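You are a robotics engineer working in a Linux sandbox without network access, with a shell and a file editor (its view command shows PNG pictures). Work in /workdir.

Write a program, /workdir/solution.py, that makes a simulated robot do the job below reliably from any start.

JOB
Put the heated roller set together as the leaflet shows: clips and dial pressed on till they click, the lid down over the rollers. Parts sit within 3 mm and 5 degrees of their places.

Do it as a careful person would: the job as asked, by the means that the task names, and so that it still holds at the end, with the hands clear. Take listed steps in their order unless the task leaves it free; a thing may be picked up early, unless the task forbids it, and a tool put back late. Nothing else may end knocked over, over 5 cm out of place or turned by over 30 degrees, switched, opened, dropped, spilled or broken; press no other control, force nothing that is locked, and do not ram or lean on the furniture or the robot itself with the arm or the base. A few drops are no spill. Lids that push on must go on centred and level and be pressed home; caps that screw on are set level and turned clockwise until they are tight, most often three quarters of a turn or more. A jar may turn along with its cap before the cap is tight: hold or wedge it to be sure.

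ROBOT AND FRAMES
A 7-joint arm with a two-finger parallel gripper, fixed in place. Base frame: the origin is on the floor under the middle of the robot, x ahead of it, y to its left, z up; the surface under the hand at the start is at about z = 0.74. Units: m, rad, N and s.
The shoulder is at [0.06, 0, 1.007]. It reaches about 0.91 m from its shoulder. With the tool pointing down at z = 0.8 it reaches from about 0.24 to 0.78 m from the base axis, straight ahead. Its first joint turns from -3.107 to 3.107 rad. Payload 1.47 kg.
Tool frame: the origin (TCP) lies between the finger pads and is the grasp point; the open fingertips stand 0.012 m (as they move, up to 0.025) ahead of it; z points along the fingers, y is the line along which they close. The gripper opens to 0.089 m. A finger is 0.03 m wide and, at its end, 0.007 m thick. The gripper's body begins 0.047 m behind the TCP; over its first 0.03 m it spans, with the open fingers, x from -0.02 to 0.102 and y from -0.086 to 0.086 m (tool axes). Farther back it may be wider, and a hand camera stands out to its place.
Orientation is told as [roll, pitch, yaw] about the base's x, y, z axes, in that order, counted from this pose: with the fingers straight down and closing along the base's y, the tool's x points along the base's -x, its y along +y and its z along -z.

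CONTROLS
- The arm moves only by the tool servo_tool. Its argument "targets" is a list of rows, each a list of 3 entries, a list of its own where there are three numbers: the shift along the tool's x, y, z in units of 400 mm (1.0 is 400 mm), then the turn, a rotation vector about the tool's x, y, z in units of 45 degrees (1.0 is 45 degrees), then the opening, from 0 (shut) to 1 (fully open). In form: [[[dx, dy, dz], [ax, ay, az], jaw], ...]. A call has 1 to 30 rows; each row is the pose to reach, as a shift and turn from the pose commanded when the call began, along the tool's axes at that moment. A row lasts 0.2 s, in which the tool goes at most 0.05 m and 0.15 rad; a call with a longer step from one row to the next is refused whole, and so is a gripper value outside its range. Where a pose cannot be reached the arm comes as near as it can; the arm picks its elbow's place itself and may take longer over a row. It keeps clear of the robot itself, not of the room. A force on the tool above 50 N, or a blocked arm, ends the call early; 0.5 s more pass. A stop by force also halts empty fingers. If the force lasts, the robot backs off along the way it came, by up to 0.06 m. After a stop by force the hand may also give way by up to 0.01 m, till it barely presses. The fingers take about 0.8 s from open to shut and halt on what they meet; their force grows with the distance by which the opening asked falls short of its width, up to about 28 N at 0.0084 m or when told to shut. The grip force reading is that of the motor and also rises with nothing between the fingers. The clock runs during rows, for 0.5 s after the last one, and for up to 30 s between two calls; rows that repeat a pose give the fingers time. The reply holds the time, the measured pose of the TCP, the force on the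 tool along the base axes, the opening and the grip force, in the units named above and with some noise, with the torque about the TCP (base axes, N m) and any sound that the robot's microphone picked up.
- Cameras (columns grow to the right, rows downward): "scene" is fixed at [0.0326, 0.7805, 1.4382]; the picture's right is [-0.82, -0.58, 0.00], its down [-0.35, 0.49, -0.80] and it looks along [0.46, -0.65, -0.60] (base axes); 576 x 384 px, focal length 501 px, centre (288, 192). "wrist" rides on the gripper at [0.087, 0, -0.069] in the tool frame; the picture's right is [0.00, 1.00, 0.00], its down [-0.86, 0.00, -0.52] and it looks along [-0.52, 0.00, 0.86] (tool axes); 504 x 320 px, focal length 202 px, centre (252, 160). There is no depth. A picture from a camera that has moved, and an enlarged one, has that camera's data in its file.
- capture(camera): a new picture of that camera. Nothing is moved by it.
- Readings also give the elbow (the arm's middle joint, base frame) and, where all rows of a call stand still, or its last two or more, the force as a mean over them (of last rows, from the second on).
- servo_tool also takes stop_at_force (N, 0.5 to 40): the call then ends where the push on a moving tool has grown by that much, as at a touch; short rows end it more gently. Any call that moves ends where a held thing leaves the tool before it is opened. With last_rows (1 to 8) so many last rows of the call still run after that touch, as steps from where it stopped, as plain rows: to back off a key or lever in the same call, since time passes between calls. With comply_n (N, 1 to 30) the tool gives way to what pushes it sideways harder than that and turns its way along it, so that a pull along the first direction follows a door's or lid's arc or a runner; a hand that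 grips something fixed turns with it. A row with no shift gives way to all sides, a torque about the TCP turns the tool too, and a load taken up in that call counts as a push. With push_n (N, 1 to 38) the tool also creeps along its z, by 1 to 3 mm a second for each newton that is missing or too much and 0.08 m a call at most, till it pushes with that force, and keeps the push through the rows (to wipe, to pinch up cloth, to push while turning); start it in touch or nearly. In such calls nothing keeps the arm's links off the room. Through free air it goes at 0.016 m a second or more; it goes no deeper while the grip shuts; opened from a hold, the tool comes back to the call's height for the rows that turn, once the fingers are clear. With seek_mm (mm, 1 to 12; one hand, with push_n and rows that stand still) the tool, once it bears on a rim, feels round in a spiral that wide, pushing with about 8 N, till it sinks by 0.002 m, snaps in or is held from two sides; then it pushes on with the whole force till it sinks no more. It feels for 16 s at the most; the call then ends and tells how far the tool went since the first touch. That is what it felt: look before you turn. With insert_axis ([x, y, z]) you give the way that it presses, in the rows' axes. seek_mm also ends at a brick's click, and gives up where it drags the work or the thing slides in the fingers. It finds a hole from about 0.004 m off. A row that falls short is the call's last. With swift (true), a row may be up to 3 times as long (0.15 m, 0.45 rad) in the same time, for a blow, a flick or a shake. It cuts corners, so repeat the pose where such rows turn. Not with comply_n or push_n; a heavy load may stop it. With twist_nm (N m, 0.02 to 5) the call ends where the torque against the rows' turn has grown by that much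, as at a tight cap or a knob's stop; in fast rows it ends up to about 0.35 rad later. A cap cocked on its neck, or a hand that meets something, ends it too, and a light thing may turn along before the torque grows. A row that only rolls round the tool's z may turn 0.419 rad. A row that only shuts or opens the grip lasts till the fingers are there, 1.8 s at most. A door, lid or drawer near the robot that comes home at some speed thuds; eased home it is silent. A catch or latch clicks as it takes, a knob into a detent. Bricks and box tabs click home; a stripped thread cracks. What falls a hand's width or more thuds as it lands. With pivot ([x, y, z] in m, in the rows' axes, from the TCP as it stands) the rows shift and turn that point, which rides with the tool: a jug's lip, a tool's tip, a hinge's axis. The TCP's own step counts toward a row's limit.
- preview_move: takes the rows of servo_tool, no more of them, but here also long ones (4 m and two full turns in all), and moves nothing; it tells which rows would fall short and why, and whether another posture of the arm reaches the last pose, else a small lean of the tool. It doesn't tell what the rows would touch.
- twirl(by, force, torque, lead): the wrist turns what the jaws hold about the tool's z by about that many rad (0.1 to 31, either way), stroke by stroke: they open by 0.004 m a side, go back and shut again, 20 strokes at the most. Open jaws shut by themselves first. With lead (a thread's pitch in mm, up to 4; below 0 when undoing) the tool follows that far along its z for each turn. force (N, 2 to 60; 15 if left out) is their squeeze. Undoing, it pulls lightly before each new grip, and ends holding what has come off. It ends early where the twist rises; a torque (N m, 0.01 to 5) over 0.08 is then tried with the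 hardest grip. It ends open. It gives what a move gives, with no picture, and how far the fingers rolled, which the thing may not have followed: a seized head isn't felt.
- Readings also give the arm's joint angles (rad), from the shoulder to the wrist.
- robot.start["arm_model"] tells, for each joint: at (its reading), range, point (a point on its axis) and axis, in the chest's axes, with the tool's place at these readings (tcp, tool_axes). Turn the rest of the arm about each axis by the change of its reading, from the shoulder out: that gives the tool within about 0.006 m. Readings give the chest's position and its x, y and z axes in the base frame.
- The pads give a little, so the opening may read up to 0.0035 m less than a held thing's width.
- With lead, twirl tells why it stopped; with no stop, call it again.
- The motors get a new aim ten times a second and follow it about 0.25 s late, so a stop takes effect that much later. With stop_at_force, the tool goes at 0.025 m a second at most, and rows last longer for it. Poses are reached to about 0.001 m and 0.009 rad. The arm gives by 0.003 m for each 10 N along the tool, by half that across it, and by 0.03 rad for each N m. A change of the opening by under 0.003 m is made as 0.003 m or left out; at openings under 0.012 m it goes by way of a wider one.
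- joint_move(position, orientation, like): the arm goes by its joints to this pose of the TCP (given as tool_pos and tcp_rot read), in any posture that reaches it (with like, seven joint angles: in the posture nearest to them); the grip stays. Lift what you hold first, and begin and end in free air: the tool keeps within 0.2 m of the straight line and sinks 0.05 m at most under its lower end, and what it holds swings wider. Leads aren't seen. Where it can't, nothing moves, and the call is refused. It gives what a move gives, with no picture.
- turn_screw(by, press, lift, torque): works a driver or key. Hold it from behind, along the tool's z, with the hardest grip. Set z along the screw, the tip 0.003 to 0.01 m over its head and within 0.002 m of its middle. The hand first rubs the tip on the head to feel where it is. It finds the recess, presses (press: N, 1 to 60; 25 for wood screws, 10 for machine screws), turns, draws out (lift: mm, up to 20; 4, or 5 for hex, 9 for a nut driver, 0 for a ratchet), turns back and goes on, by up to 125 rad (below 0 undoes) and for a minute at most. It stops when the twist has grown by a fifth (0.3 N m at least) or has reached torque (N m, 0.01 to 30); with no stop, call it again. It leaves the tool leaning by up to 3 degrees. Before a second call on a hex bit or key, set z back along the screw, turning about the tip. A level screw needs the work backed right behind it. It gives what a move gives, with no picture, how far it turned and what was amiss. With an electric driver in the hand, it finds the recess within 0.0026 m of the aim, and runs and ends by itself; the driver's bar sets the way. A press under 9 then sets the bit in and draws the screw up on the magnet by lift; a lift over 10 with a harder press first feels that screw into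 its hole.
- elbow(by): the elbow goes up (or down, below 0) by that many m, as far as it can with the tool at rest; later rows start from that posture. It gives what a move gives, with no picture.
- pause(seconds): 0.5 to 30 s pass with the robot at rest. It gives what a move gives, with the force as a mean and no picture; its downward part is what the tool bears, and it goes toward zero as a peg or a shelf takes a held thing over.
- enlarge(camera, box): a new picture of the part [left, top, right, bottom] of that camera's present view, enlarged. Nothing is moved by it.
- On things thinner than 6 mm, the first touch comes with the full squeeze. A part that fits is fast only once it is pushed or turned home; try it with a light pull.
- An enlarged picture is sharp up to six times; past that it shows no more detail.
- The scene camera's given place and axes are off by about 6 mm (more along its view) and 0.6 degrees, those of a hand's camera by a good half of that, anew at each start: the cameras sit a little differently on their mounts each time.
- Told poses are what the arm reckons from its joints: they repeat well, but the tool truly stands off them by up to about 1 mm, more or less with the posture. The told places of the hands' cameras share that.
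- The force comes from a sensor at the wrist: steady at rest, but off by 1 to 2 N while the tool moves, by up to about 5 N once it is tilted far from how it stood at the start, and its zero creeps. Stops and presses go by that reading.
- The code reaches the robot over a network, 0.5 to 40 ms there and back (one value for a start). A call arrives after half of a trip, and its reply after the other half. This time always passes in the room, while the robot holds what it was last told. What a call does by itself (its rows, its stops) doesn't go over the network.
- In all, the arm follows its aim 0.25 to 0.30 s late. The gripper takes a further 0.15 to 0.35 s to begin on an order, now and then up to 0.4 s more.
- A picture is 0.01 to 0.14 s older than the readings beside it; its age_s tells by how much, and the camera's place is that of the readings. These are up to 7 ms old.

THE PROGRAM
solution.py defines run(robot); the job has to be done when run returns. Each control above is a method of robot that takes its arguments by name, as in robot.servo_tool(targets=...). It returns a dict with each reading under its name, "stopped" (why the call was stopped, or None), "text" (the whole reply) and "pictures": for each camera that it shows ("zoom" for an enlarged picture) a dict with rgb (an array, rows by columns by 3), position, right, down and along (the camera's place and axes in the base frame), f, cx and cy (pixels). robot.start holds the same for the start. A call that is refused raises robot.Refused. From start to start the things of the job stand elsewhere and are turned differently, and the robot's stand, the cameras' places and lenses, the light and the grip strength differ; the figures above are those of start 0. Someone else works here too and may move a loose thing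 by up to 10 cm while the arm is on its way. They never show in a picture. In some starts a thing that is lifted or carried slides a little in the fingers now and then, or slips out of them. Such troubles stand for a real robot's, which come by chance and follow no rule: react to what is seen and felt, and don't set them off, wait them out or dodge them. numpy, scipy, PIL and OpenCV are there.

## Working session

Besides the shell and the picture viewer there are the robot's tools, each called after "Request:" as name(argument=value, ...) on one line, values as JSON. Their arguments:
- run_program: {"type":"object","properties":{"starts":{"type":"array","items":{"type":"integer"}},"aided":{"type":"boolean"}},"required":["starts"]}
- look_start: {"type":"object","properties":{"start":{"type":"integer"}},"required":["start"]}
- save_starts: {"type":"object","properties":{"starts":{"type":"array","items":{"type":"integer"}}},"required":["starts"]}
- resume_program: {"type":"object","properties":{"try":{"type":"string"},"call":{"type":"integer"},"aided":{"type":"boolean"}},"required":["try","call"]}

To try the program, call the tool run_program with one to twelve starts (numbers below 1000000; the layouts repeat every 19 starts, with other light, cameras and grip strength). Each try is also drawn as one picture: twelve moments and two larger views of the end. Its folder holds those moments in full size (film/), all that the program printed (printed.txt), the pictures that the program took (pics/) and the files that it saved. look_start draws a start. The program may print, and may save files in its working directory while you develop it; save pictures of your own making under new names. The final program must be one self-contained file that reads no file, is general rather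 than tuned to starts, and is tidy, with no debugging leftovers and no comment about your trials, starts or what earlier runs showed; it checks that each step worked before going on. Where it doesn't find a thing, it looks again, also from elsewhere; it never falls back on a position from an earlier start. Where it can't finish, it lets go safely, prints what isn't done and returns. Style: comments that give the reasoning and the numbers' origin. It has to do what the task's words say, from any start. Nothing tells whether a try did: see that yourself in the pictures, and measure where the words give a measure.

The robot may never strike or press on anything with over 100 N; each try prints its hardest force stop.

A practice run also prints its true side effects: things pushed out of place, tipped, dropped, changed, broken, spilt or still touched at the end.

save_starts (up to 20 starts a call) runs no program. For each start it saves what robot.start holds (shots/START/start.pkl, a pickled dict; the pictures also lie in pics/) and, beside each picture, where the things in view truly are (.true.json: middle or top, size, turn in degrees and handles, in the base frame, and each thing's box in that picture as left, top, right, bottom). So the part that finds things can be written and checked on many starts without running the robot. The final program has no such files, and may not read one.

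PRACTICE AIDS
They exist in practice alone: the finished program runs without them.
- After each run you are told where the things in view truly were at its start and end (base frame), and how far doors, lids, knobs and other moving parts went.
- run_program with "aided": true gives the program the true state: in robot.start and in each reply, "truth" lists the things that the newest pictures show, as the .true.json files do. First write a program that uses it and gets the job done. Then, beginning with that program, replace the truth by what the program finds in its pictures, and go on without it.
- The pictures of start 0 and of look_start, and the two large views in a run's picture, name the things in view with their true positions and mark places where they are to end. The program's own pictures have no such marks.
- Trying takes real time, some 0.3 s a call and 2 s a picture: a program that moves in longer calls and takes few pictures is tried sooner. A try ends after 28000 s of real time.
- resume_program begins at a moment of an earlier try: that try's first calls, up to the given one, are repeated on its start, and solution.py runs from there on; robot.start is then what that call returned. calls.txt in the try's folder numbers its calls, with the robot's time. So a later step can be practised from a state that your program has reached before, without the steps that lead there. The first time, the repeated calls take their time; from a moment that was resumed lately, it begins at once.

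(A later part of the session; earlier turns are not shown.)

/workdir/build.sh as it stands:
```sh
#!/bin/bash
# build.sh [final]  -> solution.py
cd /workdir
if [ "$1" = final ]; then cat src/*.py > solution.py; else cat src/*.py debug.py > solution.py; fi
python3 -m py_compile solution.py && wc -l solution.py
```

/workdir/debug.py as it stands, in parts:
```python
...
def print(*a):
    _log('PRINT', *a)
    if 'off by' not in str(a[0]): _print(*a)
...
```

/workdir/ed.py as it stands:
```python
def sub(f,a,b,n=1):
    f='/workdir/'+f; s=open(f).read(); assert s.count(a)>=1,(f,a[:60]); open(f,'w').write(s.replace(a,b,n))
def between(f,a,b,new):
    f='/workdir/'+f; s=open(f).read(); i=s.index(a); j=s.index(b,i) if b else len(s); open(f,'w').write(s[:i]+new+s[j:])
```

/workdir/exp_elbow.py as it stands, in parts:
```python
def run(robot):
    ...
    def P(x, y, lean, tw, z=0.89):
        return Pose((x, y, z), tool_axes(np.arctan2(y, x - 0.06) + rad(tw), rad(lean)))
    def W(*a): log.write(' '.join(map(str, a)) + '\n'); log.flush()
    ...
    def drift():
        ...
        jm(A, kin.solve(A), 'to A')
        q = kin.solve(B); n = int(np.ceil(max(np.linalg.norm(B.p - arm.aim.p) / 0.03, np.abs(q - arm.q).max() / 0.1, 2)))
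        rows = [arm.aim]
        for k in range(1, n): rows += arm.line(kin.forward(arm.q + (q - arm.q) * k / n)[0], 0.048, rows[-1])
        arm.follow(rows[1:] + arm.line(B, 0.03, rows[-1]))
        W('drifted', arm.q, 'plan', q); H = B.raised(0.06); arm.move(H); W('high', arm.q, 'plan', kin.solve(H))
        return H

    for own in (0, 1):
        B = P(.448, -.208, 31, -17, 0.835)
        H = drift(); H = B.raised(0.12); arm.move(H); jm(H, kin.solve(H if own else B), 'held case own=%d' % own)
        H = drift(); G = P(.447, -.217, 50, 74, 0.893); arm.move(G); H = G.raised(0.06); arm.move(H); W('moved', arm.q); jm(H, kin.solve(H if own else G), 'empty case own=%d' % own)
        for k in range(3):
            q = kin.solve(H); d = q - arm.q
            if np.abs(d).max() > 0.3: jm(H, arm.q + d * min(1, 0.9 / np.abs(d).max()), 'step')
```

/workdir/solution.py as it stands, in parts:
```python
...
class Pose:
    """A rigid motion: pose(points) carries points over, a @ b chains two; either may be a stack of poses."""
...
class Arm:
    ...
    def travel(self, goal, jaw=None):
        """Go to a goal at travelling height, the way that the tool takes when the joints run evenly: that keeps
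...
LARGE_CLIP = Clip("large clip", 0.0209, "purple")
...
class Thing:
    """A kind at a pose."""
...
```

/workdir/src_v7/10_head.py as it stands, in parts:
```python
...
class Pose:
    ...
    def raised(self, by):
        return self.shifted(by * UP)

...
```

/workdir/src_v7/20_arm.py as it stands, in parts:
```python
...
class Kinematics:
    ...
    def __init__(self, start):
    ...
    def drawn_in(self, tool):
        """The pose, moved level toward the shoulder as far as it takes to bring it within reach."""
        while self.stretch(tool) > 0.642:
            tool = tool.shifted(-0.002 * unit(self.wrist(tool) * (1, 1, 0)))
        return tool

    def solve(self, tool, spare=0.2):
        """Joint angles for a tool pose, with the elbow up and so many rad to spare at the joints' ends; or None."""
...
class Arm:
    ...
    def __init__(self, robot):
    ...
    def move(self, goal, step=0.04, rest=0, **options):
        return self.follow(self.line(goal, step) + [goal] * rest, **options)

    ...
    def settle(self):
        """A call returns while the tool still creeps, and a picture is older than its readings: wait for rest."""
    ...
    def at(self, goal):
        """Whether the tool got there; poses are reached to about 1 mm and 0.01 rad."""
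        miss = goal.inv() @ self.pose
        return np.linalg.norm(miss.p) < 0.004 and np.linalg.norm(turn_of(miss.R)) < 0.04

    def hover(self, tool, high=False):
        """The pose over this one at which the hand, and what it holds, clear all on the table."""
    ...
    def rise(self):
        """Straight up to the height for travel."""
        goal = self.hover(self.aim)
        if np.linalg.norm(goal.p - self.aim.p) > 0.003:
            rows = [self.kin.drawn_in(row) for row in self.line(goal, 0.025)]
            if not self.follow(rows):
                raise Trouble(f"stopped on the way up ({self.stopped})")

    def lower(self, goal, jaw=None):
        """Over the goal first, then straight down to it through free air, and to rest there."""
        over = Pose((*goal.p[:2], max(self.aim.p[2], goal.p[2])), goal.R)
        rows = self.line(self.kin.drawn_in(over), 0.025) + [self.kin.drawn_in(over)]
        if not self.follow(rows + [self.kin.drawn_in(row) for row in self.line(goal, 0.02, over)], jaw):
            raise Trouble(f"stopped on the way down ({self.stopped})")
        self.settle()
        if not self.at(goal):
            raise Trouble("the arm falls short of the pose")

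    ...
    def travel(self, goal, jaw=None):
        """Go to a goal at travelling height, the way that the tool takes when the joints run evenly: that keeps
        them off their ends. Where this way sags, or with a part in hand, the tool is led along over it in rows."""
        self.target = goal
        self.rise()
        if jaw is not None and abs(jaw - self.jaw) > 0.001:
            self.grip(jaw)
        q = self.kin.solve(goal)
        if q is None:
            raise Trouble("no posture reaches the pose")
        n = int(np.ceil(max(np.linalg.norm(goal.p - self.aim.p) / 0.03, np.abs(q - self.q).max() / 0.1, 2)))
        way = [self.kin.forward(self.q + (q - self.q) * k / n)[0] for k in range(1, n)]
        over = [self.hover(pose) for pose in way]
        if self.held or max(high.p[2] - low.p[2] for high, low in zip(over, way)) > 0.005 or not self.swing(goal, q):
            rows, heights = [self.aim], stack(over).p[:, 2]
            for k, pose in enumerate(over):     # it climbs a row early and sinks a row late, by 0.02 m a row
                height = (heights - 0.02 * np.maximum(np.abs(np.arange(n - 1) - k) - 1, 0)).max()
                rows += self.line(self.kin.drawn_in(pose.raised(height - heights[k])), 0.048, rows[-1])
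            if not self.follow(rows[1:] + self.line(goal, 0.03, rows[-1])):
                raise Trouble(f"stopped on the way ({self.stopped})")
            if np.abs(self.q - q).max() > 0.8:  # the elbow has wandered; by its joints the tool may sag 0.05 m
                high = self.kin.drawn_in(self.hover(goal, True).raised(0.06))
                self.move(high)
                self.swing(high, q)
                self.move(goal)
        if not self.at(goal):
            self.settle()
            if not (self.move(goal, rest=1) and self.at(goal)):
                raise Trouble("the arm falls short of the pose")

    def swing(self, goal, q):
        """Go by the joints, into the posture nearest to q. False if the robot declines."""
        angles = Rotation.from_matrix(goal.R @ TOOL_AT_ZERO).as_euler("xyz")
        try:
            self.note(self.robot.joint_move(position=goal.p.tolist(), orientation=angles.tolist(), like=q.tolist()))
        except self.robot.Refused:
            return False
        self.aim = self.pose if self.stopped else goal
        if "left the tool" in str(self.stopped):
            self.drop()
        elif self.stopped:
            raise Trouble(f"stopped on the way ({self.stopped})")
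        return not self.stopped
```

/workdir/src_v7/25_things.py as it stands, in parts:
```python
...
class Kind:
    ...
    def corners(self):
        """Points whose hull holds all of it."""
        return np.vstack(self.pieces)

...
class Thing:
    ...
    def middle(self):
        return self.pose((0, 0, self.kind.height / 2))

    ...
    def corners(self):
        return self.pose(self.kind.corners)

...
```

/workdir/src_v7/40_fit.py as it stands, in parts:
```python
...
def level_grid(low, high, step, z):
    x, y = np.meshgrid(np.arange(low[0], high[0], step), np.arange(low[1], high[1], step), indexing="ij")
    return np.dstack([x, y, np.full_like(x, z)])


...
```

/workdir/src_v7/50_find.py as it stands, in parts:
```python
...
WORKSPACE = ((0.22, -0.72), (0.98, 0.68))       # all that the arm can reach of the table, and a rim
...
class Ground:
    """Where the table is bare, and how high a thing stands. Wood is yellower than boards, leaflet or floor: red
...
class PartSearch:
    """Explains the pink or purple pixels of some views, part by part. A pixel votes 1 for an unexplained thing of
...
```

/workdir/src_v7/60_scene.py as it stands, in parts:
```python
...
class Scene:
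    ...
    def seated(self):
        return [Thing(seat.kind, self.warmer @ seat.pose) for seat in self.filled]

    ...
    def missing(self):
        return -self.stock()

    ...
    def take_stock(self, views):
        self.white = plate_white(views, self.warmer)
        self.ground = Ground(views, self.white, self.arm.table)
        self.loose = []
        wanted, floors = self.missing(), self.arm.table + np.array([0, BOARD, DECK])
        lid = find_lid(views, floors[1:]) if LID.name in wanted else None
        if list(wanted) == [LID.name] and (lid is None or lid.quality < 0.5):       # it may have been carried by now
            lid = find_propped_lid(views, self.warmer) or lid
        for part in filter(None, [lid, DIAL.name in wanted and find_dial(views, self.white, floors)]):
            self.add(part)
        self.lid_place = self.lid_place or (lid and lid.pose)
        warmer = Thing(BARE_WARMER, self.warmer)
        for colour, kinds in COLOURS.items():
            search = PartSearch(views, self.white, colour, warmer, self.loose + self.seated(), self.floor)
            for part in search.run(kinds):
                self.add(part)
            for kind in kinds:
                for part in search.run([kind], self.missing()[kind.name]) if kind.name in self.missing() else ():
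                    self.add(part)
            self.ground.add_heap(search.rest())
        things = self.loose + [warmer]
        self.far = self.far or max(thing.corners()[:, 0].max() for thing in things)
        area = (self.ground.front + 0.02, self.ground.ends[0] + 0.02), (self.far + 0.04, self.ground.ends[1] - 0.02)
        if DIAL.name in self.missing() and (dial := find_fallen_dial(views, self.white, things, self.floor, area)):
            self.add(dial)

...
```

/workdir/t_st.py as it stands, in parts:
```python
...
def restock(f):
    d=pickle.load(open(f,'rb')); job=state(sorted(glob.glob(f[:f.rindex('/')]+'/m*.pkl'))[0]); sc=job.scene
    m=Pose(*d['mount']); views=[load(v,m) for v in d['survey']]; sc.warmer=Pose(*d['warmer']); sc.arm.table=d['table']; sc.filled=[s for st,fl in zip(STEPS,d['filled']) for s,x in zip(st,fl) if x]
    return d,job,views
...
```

```bash
cd /workdir && sed -n '355,468p' src/50_find.py; cat t_st.py | cut -c1-200; ls runs/034_start92/s*.pkl
```

```text
class PartSearch:
    """Explains the pink or purple pixels of some views, part by part. A pixel votes 1 for an unexplained thing of
    that colour along its ray, -1 against, and 0 where one might be hidden. The warmer hides only what lies beside
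    it, so there are two layers of votes: 0 for things beside the warmer, 1 for things on it."""

    def __init__(self, views, white, colour, warmer, known, floor):
        self.views, self.grid = views, level_grid(*WORKSPACE, Ground.STEP, 0)
        self.grid[..., 2] = floor(self.grid)
        self.layers = (self.grid[..., 2] > warmer.pose.p[2] + DECK / 2).astype(int)
        self.masks, self.votes, self.taken = [], [], [warmer]
        for view in views:
            masks = colour_masks(view, white)
            own, unsure = masks[colour], ~view.open | masks["purple" if colour == "pink" else "pink"]
            for thing in known:
                if thing.kind is LID:           # tinted much like a pale clip
                    behind = grow(silhouette(thing, view), 3) > 0
                    own, unsure = own & ~(behind & (masks["tint"] < 0.33)), unsure | behind
            self.masks.append(own)
            layers = [np.where(own, 1, hidden - 1.0) for hidden in (unsure | silhouette(warmer, view), unsure)]
            self.votes.append(np.array(layers, np.float32))
        for thing in known:
            if thing.kind.colour:
                self.explain(thing)

    def explain(self, thing):
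        for view, layers in zip(self.views, self.votes):
            layers[(grow(silhouette(thing, view), 0.0015 * view.scale(thing.middle)) > 0) & (layers > 0)] = 0
            for votes in layers if isinstance(thing.kind, Roller) else ():
                fill(votes, view.project(thing.pose(ring(thing.kind.radius, thing.kind.height))), 0)
        self.taken.append(thing)

    def matter(self, height):
        """Where, so high over the floor, something unexplained of this colour is: some view says so, none denies it."""
        pixels = [view.project(self.grid + height * UP) for view in self.views]
        votes = np.array([np.choose(self.layers, [sample(votes, where, cv2.INTER_NEAREST) for votes in layers])
                          for where, layers in zip(pixels, self.votes)])
        return (votes > 0).any(0) & (votes >= 0).all(0)

    def agreement(self, thing, layer):
        """Share of the silhouette that has the colour, and share that no other part has explained yet."""
        votes = np.concatenate([v[layer][silhouette(thing, view) > 0] for view, v in zip(self.views, self.votes)])
        return (votes > 0).sum() / max((votes != 0).sum(), 1), (votes > 0).sum() / max(len(votes), 1)

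    def guesses(self, spot, layer, kinds, anyhow):
        """The best pose near the spot for each way of resting: colour inside the silhouette, none just outside."""
        lifts = np.arange(-5, 6) * 0.004 if anyhow else [0]
        offsets = np.stack([level_grid((-0.03, -0.03), (0.031, 0.031), 0.002, z) for z in lifts])
        centre, windows = spot + 0.02 * UP, []
        for view, votes in zip(self.views, self.votes):
            scale, middle = view.scale(centre), view.project(centre)
            if view.inside(middle, -0.02 * scale):
                half = int(0.05 * scale)
                corner = np.round(middle).astype(int) - half
                pixels = np.dstack(np.meshgrid(*[np.arange(c - half, c + 3 * half + 1) for c in corner]))
                patch = sample(votes[layer], pixels, cv2.INTER_NEAREST)
                shifts = view.project(centre + offsets) - middle + half
                windows.append((view, scale, corner, np.array([2 * half + 1] * 2), patch, shifts))
        found = []
        for kind in kinds:
            for pose in attitudes(kind, 20, tilts=(25, 50, 70, 90)) if anyhow else attitudes(kind, 15):
                thing, score = Thing(kind, pose.shifted(spot)), np.zeros(offsets.shape[:-1])
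                for view, scale, corner, size, patch, shifts in windows:
                    inside = silhouette(thing, view, corner, size)
                    pattern = (2.0 * inside - grow(inside, 0.003 * scale)).astype(np.float32)
                    score += sample(cv2.matchTemplate(patch, pattern, cv2.TM_CCORR), shifts) / scale ** 2
                at = np.unravel_index(score.argmax(), score.shape)
                found.append((score[at], Thing(kind, thing.pose.shifted(offsets[at]))))
        return [thing for _, thing in sorted(found, key=lambda f: -f[0])]

    def part_at(self, spot, layer, kinds, anyhow):
        tried, best, best_score = [], None, 0
        near = [thing for thing in self.taken if thing.distance(spot) < 0.08]
        for guess in self.guesses(spot, layer, kinds, anyhow):
            if any(t.kind is guess.kind and np.linalg.norm(t.middle - guess.middle) < 0.008
                   and np.linalg.norm(turn_of(t.pose.R.T @ guess.pose.R)) < rad(25) for t in tried):
                continue
            tried.append(guess)
            freedom = dict(spread=(0.01,) * 3 + (0.3,) * 3, others=near) if anyhow else leeway(guess, 0.01, 0.3)
            thing = fit(guess, self.views, reaches=(0.006, 0.004, 0.003, 0.0015, 0.001), masks=self.masks, **freedom)
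            coloured, fresh = self.agreement(thing, layer)
            score = thing.quality * coloured ** 2 * thing.support ** 0.25      # a pose that hides its edges fits easily
            if coloured > 0.8 and fresh > 0.25 and thing.quality > 0.4 and score > best_score:
                best, best_score = thing, score
            if len(tried) == (20 if anyhow else 6):
                break
        return best

    def run(self, kinds, anyhow=0):
        """The parts that rest on the floor; or up to so many that may lean or be wedged anyhow, and half hidden."""
        heights = np.arange(0.008, 0.11, 0.008) if anyhow else np.array([0.012, 0.024])
        parts, done, step = [], np.zeros(self.grid.shape[:2], bool), Ground.STEP
        for _ in range(3 + anyhow if anyhow else 30):
            levels = np.array([self.matter(z) for z in heights], np.float32)
            depth = depth_in(levels.any(0)) * step
            done |= grow(depth > 0.045, 0.075 / step) > 0     # far wider than any huddle of parts
            dense = cv2.GaussianBlur(levels.sum(0) / 3 if anyhow else levels.max(0), (0, 0), 0.008 / step) * ~done
            at = np.unravel_index(dense.argmax(), dense.shape)
            if dense[at] < 0.33 or 0 < anyhow == len(parts):
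                break
            amount = levels[:, np.linalg.norm(self.grid - self.grid[at], axis=-1) < 0.02].sum(1)
            spot = self.grid[at] + (heights @ amount / amount.sum() - 0.018 if anyhow else 0) * UP
            part = self.part_at(spot, self.layers[at], kinds, anyhow)
            if part:
                parts.append(part)
                self.explain(part)
            else:
                done |= np.linalg.norm(self.grid - self.grid[at], axis=-1) < 0.03
        return parts

    def rest(self):
        """The height over each cell of whatever else has this colour: the cloth, mostly."""
        levels = [self.matter(z) for z in np.arange(0.006, 0.1, 0.008)]
        solid = cv2.morphologyEx(levels[0].astype(np.uint8), cv2.MORPH_OPEN, np.ones((3, 3)))
        return solid * (self.grid[..., 2] + 0.006 + 0.008 * np.sum(levels, 0))
import dev
from dev import *
def roll(P): return np.degrees(np.arctan2(P.R[2,0],P.R[2,1]))
def restock(f):
    d=pickle.load(open(f,'rb')); job=state(sorted(glob.glob(f[:f.rindex('/')]+'/m*.pkl'))[0]); sc=job.scene
    m=Pose(*d['mount']); views=[load(v,m) for v in d['survey']]; sc.warmer=Pose(*d['warmer']); sc.arm.table=d['table']; sc.filled=[s for st,fl in zip(STEPS,d['filled']) for s,x in zip(st,fl) if x]
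    return d,job,views
def err(p,T):
    c=[t for t in T if t['name']=={'dial':'heat dial','lid':'warmer lid'}.get(p.kind.name,p.kind.name.replace('clip','roller clip'))]
    off={'large clip':.0039,'small clip':.003}.get(p.kind.name,0); P=p.pose((0,off,p.kind.height/2))
    t=min(c,key=lambda t:np.linalg.norm(t['centre']-P),default=None)
    return (np.linalg.norm(t['centre']-P)*1000,t['tilt']) if t else (-1,-1)
if __name__=='__main__':
  for run,n in (('43',600),('44',508),('48',788),('49',1307),('52',353),('53',832),('50',1322),('53',785)):
    f=[x for x in sorted(glob.glob(f'runs/021_start{run}/s*.pkl')) if x[-8:-4].isdigit() and int(x[-8:-4])<n][-1]
    d,job,views=restock(f)
    for dev.ROLLS in ((0,180),(0,180,151,-151)):
        t=time.process_time(); job.scene.take_stock(views)
        print(f[-14:],len(dev.ROLLS),'%.0fs'%(time.process_time()-t),dict(job.scene.stock()+job.scene.missing()),[f'q{p.quality:.2f} r{roll(p.pose):.0f} e{err(p,d["truth"])[0]:.1f}' for p in job.scene
runs/034_start92/s0198.pkl
runs/034_start92/s0331.pkl
runs/034_start92/s0373.pkl
runs/034_start92/s0576.pkl
runs/034_start92/s0696.pkl
runs/034_start92/s0734.pkl
runs/034_start92/s0778.pkl
runs/034_start92/s0819.pkl
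runs/034_start92/s0860.pkl
runs/034_start92/s0896.pkl
runs/034_start92/s0938.pkl
runs/034_start92/s0979.pkl
runs/034_start92/s1015.pkl
runs/034_start92/s1056.pkl
runs/034_start92/s1099.pkl
```

```bash
cd /workdir && python3 - <<'E'
from ed import *
sub('src/50_find.py','''    def __init__(self, views, white, colour, warmer, known, floor):
        self.views, self.grid = views, level_grid(*WORKSPACE, Ground.STEP, 0)
''','''    def __init__(self, views, white, colour, warmer, known, floor, far):
        self.views, self.grid = views, level_grid(*WORKSPACE, Ground.STEP, 0)
        self.far, self.table = far, warmer.pose.p[2]
''')
sub('src/50_find.py','''    def guesses(self, spot, layer, kinds, anyhow):''','''    def printed(self, thing):
        """What seems to float behind where all things stood is one of the leaflet's pictures."""
        return thing.middle[0] > self.far and thing.corners()[:, 2].min() > self.table + 0.025

    def guesses(self, spot, layer, kinds, anyhow):''')
sub('src/50_find.py','''            if coloured > 0.8 and fresh > 0.25 and thing.quality > 0.4 and score > best_score:
''','''            if coloured > 0.8 and fresh > 0.25 and thing.quality > 0.4 and score > best_score and not self.printed(thing):
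''')
sub('src/50_find.py','''            if coloured > 0.8 and fresh > 0.25 and thing.quality > 0.4 and score > best_score and not self.printed(thing):
''','''            real = coloured > 0.8 and fresh > 0.25 and thing.quality > 0.4 and not self.printed(thing)
            if real and score > best_score:
''')
sub('src/60_scene.py','''            search = PartSearch(views, self.white, colour, warmer, self.loose + self.seated(), self.floor)
''','''            known = self.loose + self.seated()
            search = PartSearch(views, self.white, colour, warmer, known, self.floor, self.far or np.inf)
''')
sub('src/20_arm.py','''        self.rise()
        if jaw is not None and abs''','''        self.rise()
        if abs(self.q[2]) > 0.8:
            self.unwind()
        if jaw is not None and abs''')
between('src/20_arm.py','''            if np.abs(self.q - q).max() > 0.8:  # the elbow''','''        if not self.at(goal):
            self.settle()''','''        if np.abs(self.q - q).max() > (1.5 if self.held else 0.8):     # a part is not taken higher without need
            self.unwind()
''')
sub('src/20_arm.py','''    def swing(self, goal, q):''','''    def unwind(self):
        """Rows that pass where the upper arm stands upright wind joints 1 and 3 against each other, till one of
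        them reaches its end. A move by the joints undoes that, but only where the upper arm leans; and the tool may
        sag by 0.05 m on it."""
        here = self.aim
        for lift in (0.06, 0.12, 0.18):
            high = self.kin.drawn_in(self.hover(here, True).raised(lift))
            q = self.kin.solve(high)
            if q is not None and abs(q[1]) > 0.1:
                self.move(high)
                self.swing(high, q)
                self.move(here)
                return

    def swing(self, goal, q):''')
E
sed -n '/    def travel/,/    def swing/p' src/20_arm.py; awk 'length>120' src/*.py
cat > t_r4.py <<'E'
from t_st import *
for n in ('0331','0734','1099'):
    d,job,views=restock(f'runs/034_start92/s{n}.pkl'); t=time.process_time(); job.scene.take_stock(views)
    print(n,'%.0fs'%(time.process_time()-t),dict(job.scene.missing()),[(p.kind.name,p.middle.round(2),round(p.quality,2)) for p in job.scene.loose])
E
timeout 500 python3 t_r4.py
```

```text
    def travel(self, goal, jaw=None):
        """Go to a goal at travelling height, the way that the tool takes when the joints run evenly: that keeps
        them off their ends. Where this way sags, or with a part in hand, the tool is led along over it in rows."""
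        self.target = goal
        self.rise()
        if abs(self.q[2]) > 0.8:
            self.unwind()
        if jaw is not None and abs(jaw - self.jaw) > 0.001:
            self.grip(jaw)
        q = self.kin.solve(goal)
        if q is None:
            raise Trouble("no posture reaches the pose")
        n = int(np.ceil(max(np.linalg.norm(goal.p - self.aim.p) / 0.03, np.abs(q - self.q).max() / 0.1, 2)))
        way = [self.kin.forward(self.q + (q - self.q) * k / n)[0] for k in range(1, n)]
        over = [self.hover(pose) for pose in way]
        if self.held or max(high.p[2] - low.p[2] for high, low in zip(over, way)) > 0.005 or not self.swing(goal, q):
            rows, heights = [self.aim], stack(over).p[:, 2]
            for k, pose in enumerate(over):     # it climbs a row early and sinks a row late, by 0.02 m a row
                height = (heights - 0.02 * np.maximum(np.abs(np.arange(n - 1) - k) - 1, 0)).max()
                rows += self.line(self.kin.drawn_in(pose.raised(height - heights[k])), 0.048, rows[-1])
            if not self.follow(rows[1:] + self.line(goal, 0.03, rows[-1])):
                raise Trouble(f"stopped on the way ({self.stopped})")
        if np.abs(self.q - q).max() > (1.5 if self.held else 0.8):     # a part is not taken higher without need
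            self.unwind()
        if not self.at(goal):
            self.settle()
            if not (self.move(goal, rest=1) and self.at(goal)):
                raise Trouble("the arm falls short of the pose")

    def unwind(self):
        """Rows that pass where the upper arm stands upright wind joints 1 and 3 against each other, till one of
        them reaches its end. A move by the joints undoes that, but only where the upper arm leans; and the tool may
        sag by 0.05 m on it."""
        here = self.aim
        for lift in (0.06, 0.12, 0.18):
            high = self.kin.drawn_in(self.hover(here, True).raised(lift))
            q = self.kin.solve(high)
            if q is not None and abs(q[1]) > 0.1:
                self.move(high)
                self.swing(high, q)
                self.move(here)
                return

    def swing(self, goal, q):
0331 15s {'large clip': 1} [('lid', array([0.75, 0.25, 0.8 ]), np.float64(0.82)), ('small clip', array([ 0.71, -0.25,  0.76]), np.float64(0.8)), ('large clip', array([ 0.72, -0.44,  0.76]), np.float64(0.87)), ('large clip', array([ 0.47, -0.1 ,  0.76]), np.float64(0.83))]
0734 11s {'large clip': 1} [('lid', array([0.75, 0.25, 0.8 ]), np.float64(0.8))]
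1099 12s {'large clip': 1} [('lid', array([0.75, 0.25, 0.8 ]), np.float64(0.81))]
```

```bash
cd /workdir && python3 - <<'E'
s=open('exp_elbow.py').read()
i=s.index("    for own in (0, 1):")
s=s[:i]+'''
    B = P(.448, -.208, 31, -17, 0.835)
    for k in range(2):
        H = drift(); arm.unwind(); W('RES unwound at H', arm.q, kin.solve(arm.aim), arm.at(H))
    H = drift(); G = P(.447, -.217, 50, 74, 0.893); arm.move(G); W('moved', arm.q); arm.unwind(); W('RES unwound at G', arm.q, kin.solve(arm.aim), arm.at(G))
    H = drift(); G = arm.hover(P(.447, -.217, 50, 74, 0.77)); arm.travel(G); W('RES travel G', arm.q, kin.solve(G), arm.at(G))
    H = drift(); G = arm.hover(P(.428, .272, 40, 53, 0.77)); arm.travel(G); W('RES travel left', arm.q, kin.solve(G), arm.at(G))
    rng = np.random.default_rng(5); n = 0; _u = arm.unwind
    def u(): W('   unwind from', arm.q); _u(); W('   to', arm.q, kin.solve(arm.aim))
    arm.unwind = u
    for k in range(150):
        G = arm.hover(P(rng.uniform(.38, .55), rng.uniform(-.3, .3), rng.choice((-15, 0, 30, 40, 50)), rng.uniform(-90, 90), 0.77))
        if kin.solve(G, 0.3) is None: continue
        arm.held = Thing(LARGE_CLIP, Pose((0, 0, -0.03))) if k % 2 else None
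        try: arm.travel(arm.hover(G))
        except Trouble as t: W('RES TROUBLE', t)
        W('dev %.1f' % np.abs(arm.q - kin.solve(arm.aim)).max(), bool(arm.held))
'''
open('exp_elbow.py','w').write(s)
E
cat src/*.py exp_elbow.py > solution.py
```

```text
(no output)
```

Request:
run_program(starts=[92], aided=true)

```text
start 92: the program ran to its end; ended at 803 s after 239 calls; force stops 0; side effects: none; picture: runs/039_start92/film.png
truly, at the start (base frame, m): roller warmer middle [0.664, -0.044, 0.786], turned -95.0 degrees; large roller middle [0.565, 0.367, 0.778], turned -39.0 degrees; large roller middle [0.411, 0.079, 0.77], turned -34.0 degrees; large roller middle [0.636, 0.253, 0.778], turned -93.0 degrees; small roller middle [0.478, 0.297, 0.77], turned -174.0 degrees; small roller middle [0.44, 0.162, 0.77], turned 148.0 degrees; small roller middle [0.642, 0.313, 0.778], turned 15.0 degrees; small roller middle [0.815, 0.027, 0.77], turned 117.0 degrees; warmer lid middle [0.751, 0.248, 0.799], turned -93.0 degrees; large roller clip middle [0.509, -0.307, 0.757], turned 100.0 degrees; large roller clip middle [0.592, -0.35, 0.765], turned -62.0 degrees; large roller clip middle [0.717, -0.437, 0.765], turned -12.0 degrees; small roller clip middle [0.388, -0.308, 0.753], turned 143.0 degrees; small roller clip middle [0.708, -0.247, 0.761], turned 46.0 degrees; small roller clip middle [0.681, -0.368, 0.761], turned -53.0 degrees; small roller clip middle [0.646, -0.302, 0.761], turned -76.0 degrees
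truly, at the end (base frame, m): roller warmer middle [0.664, -0.044, 0.786], turned -95.0 degrees; large roller middle [0.565, 0.367, 0.778], turned -39.0 degrees; large roller middle [0.411, 0.079, 0.77], turned -34.0 degrees; large roller middle [0.636, 0.253, 0.778], turned -93.0 degrees; small roller middle [0.478, 0.297, 0.77], turned -174.0 degrees; small roller middle [0.44, 0.162, 0.77], turned 148.0 degrees; small roller middle [0.642, 0.313, 0.778], turned 15.0 degrees; small roller middle [0.815, 0.027, 0.77], turned 117.0 degrees; warmer lid middle [0.751, 0.248, 0.799], turned -93.0 degrees; large roller clip middle [0.509, -0.307, 0.757], turned 100.0 degrees; large roller clip middle [0.592, -0.35, 0.765], turned -62.0 degrees; large roller clip middle [0.717, -0.437, 0.765], turned -12.0 degrees; small roller clip middle [0.388, -0.308, 0.753], turned 143.0 degrees; small roller clip middle [0.708, -0.247, 0.761], turned 46.0 degrees; small roller clip middle [0.681, -0.368, 0.761], turned -53.0 degrees; small roller clip middle [0.646, -0.302, 0.761], turned -76.0 degrees
```

```bash
cd /workdir && grep "RES\|unwind\|   to \[" runs/039_start92/log.txt | cut -c1-200; grep "^dev" runs/039_start92/log.txt | sort | uniq -c | tr '\n' ';'
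```

```text
RES unwound at H [-0.64 -0.21  0.12  2.68 -0.68  0.18  0.91] [-0.58 -0.21  0.04  2.68 -0.72  0.19  0.94] True
RES unwound at H [-0.65 -0.21  0.12  2.68 -0.68  0.18  0.92] [-0.58 -0.21  0.04  2.68 -0.72  0.19  0.94] True
RES unwound at G [-0.87  0.11 -0.01  2.29  1.    1.13 -2.31] [-0.89  0.11  0.01  2.3   1.01  1.13 -2.31] True
RES travel G [-0.4   0.13 -0.5   2.29  1.05  1.17 -2.33] [-0.89  0.11  0.01  2.3   1.01  1.13 -2.31] True
RES travel left [ 0.5  -0.05 -0.07  2.45  1.07  0.72 -1.97] [ 0.43 -0.05  0.    2.45  1.07  0.72 -1.97] True
   unwind from [ 0.45  0.68 -0.94  1.76 -0.18  1.07  1.83]
   to [-0.27  0.47 -0.04  1.72 -0.7   1.25  2.15] [-0.29  0.47 -0.01  1.72 -0.71  1.25  2.16]
   unwind from [ 0.75  0.45 -0.99  1.87  0.32  1.3  -0.41]
   to [-0.1   0.27 -0.01  1.88 -0.04  1.25 -0.13] [-0.11  0.27 -0.    1.88 -0.04  1.25 -0.13]
   unwind from [ 0.61 -0.38 -1.51  2.87 -0.32 -0.44 -0.35]
   to [-0.59 -0.17 -0.04  2.61  2.14  0.27 -2.37] [-0.59 -0.17 -0.05  2.61  2.14  0.27 -2.36]
   unwind from [-0.52  0.05 -0.02  2.33 -2.1  -0.16  1.94]
   to [-0.17 -0.03 -0.2   2.69 -0.12 -0.21  0.08] [-0.35 -0.03 -0.03  2.69 -0.19 -0.22  0.13]
   unwind from [-1.2  -0.68  1.26  2.69 -1.17 -0.09  1.97]
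   to [ 0.1  -0.17  0.07  2.63 -1.68  0.51  2.2 ] [ 0.15 -0.16  0.02  2.63 -1.68  0.52  2.2 ]
   unwind from [-0.36 -0.61  0.87  2.87 -0.7   0.64  1.96]
   to [ 0.46 -0.38  0.05  2.82 -1.12  0.98  2.26] [ 0.51 -0.38  0.    2.82 -1.13  1.    2.26]
   unwind from [-0.14  0.28  0.81  1.99 -0.03  1.15  0.77]
   to [0.58 0.21 0.04 1.98 0.17 1.16 0.61] [0.61 0.2  0.   1.99 0.18 1.16 0.6 ]
   unwind from [ 0.35 -0.74 -1.37  2.94 -0.2  -0.12 -0.88]
   to [-0.64 -0.3  -0.13  2.76  1.63  0.49 -2.18] [-0.74 -0.3  -0.04  2.76  1.66  0.52 -2.19]
     25 dev 0.0 False;      5 dev 0.0 True;     21 dev 0.1 False;     12 dev 0.1 True;     10 dev 0.2 False;     10 dev 0.2 True;      5 dev 0.3 False;      6 dev 0.3 True;      3 dev 0.4 False;     13 dev 0.4 True;      1 dev 0.5 False;      6 dev 0.5 True;      2 dev 0.6 False;      5 dev 0.6 True;      4 dev 0.7 False;      5 dev 0.7 True;      1 dev 0.8 False;      3 dev 0.8 True;      1 dev 0.9 True;      1 dev 1.0 True;      1 dev 1.4 True;
```

```bash
cd /workdir && rm -rf src_v8 && cp -r src src_v8 && ./build.sh final && python3 -m pyflakes solution.py 2>/dev/null; python3 -c "import ast;ast.parse(open('solution.py').read())" && grep -n -i "truth\|open(\|pickle\|debug" solution.py | head; cp solution.py final_v8.py
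```

```text
2190 solution.py
1002:    """The plate's colour, which is white in truth: it tells the cast of the light and the camera."""
```

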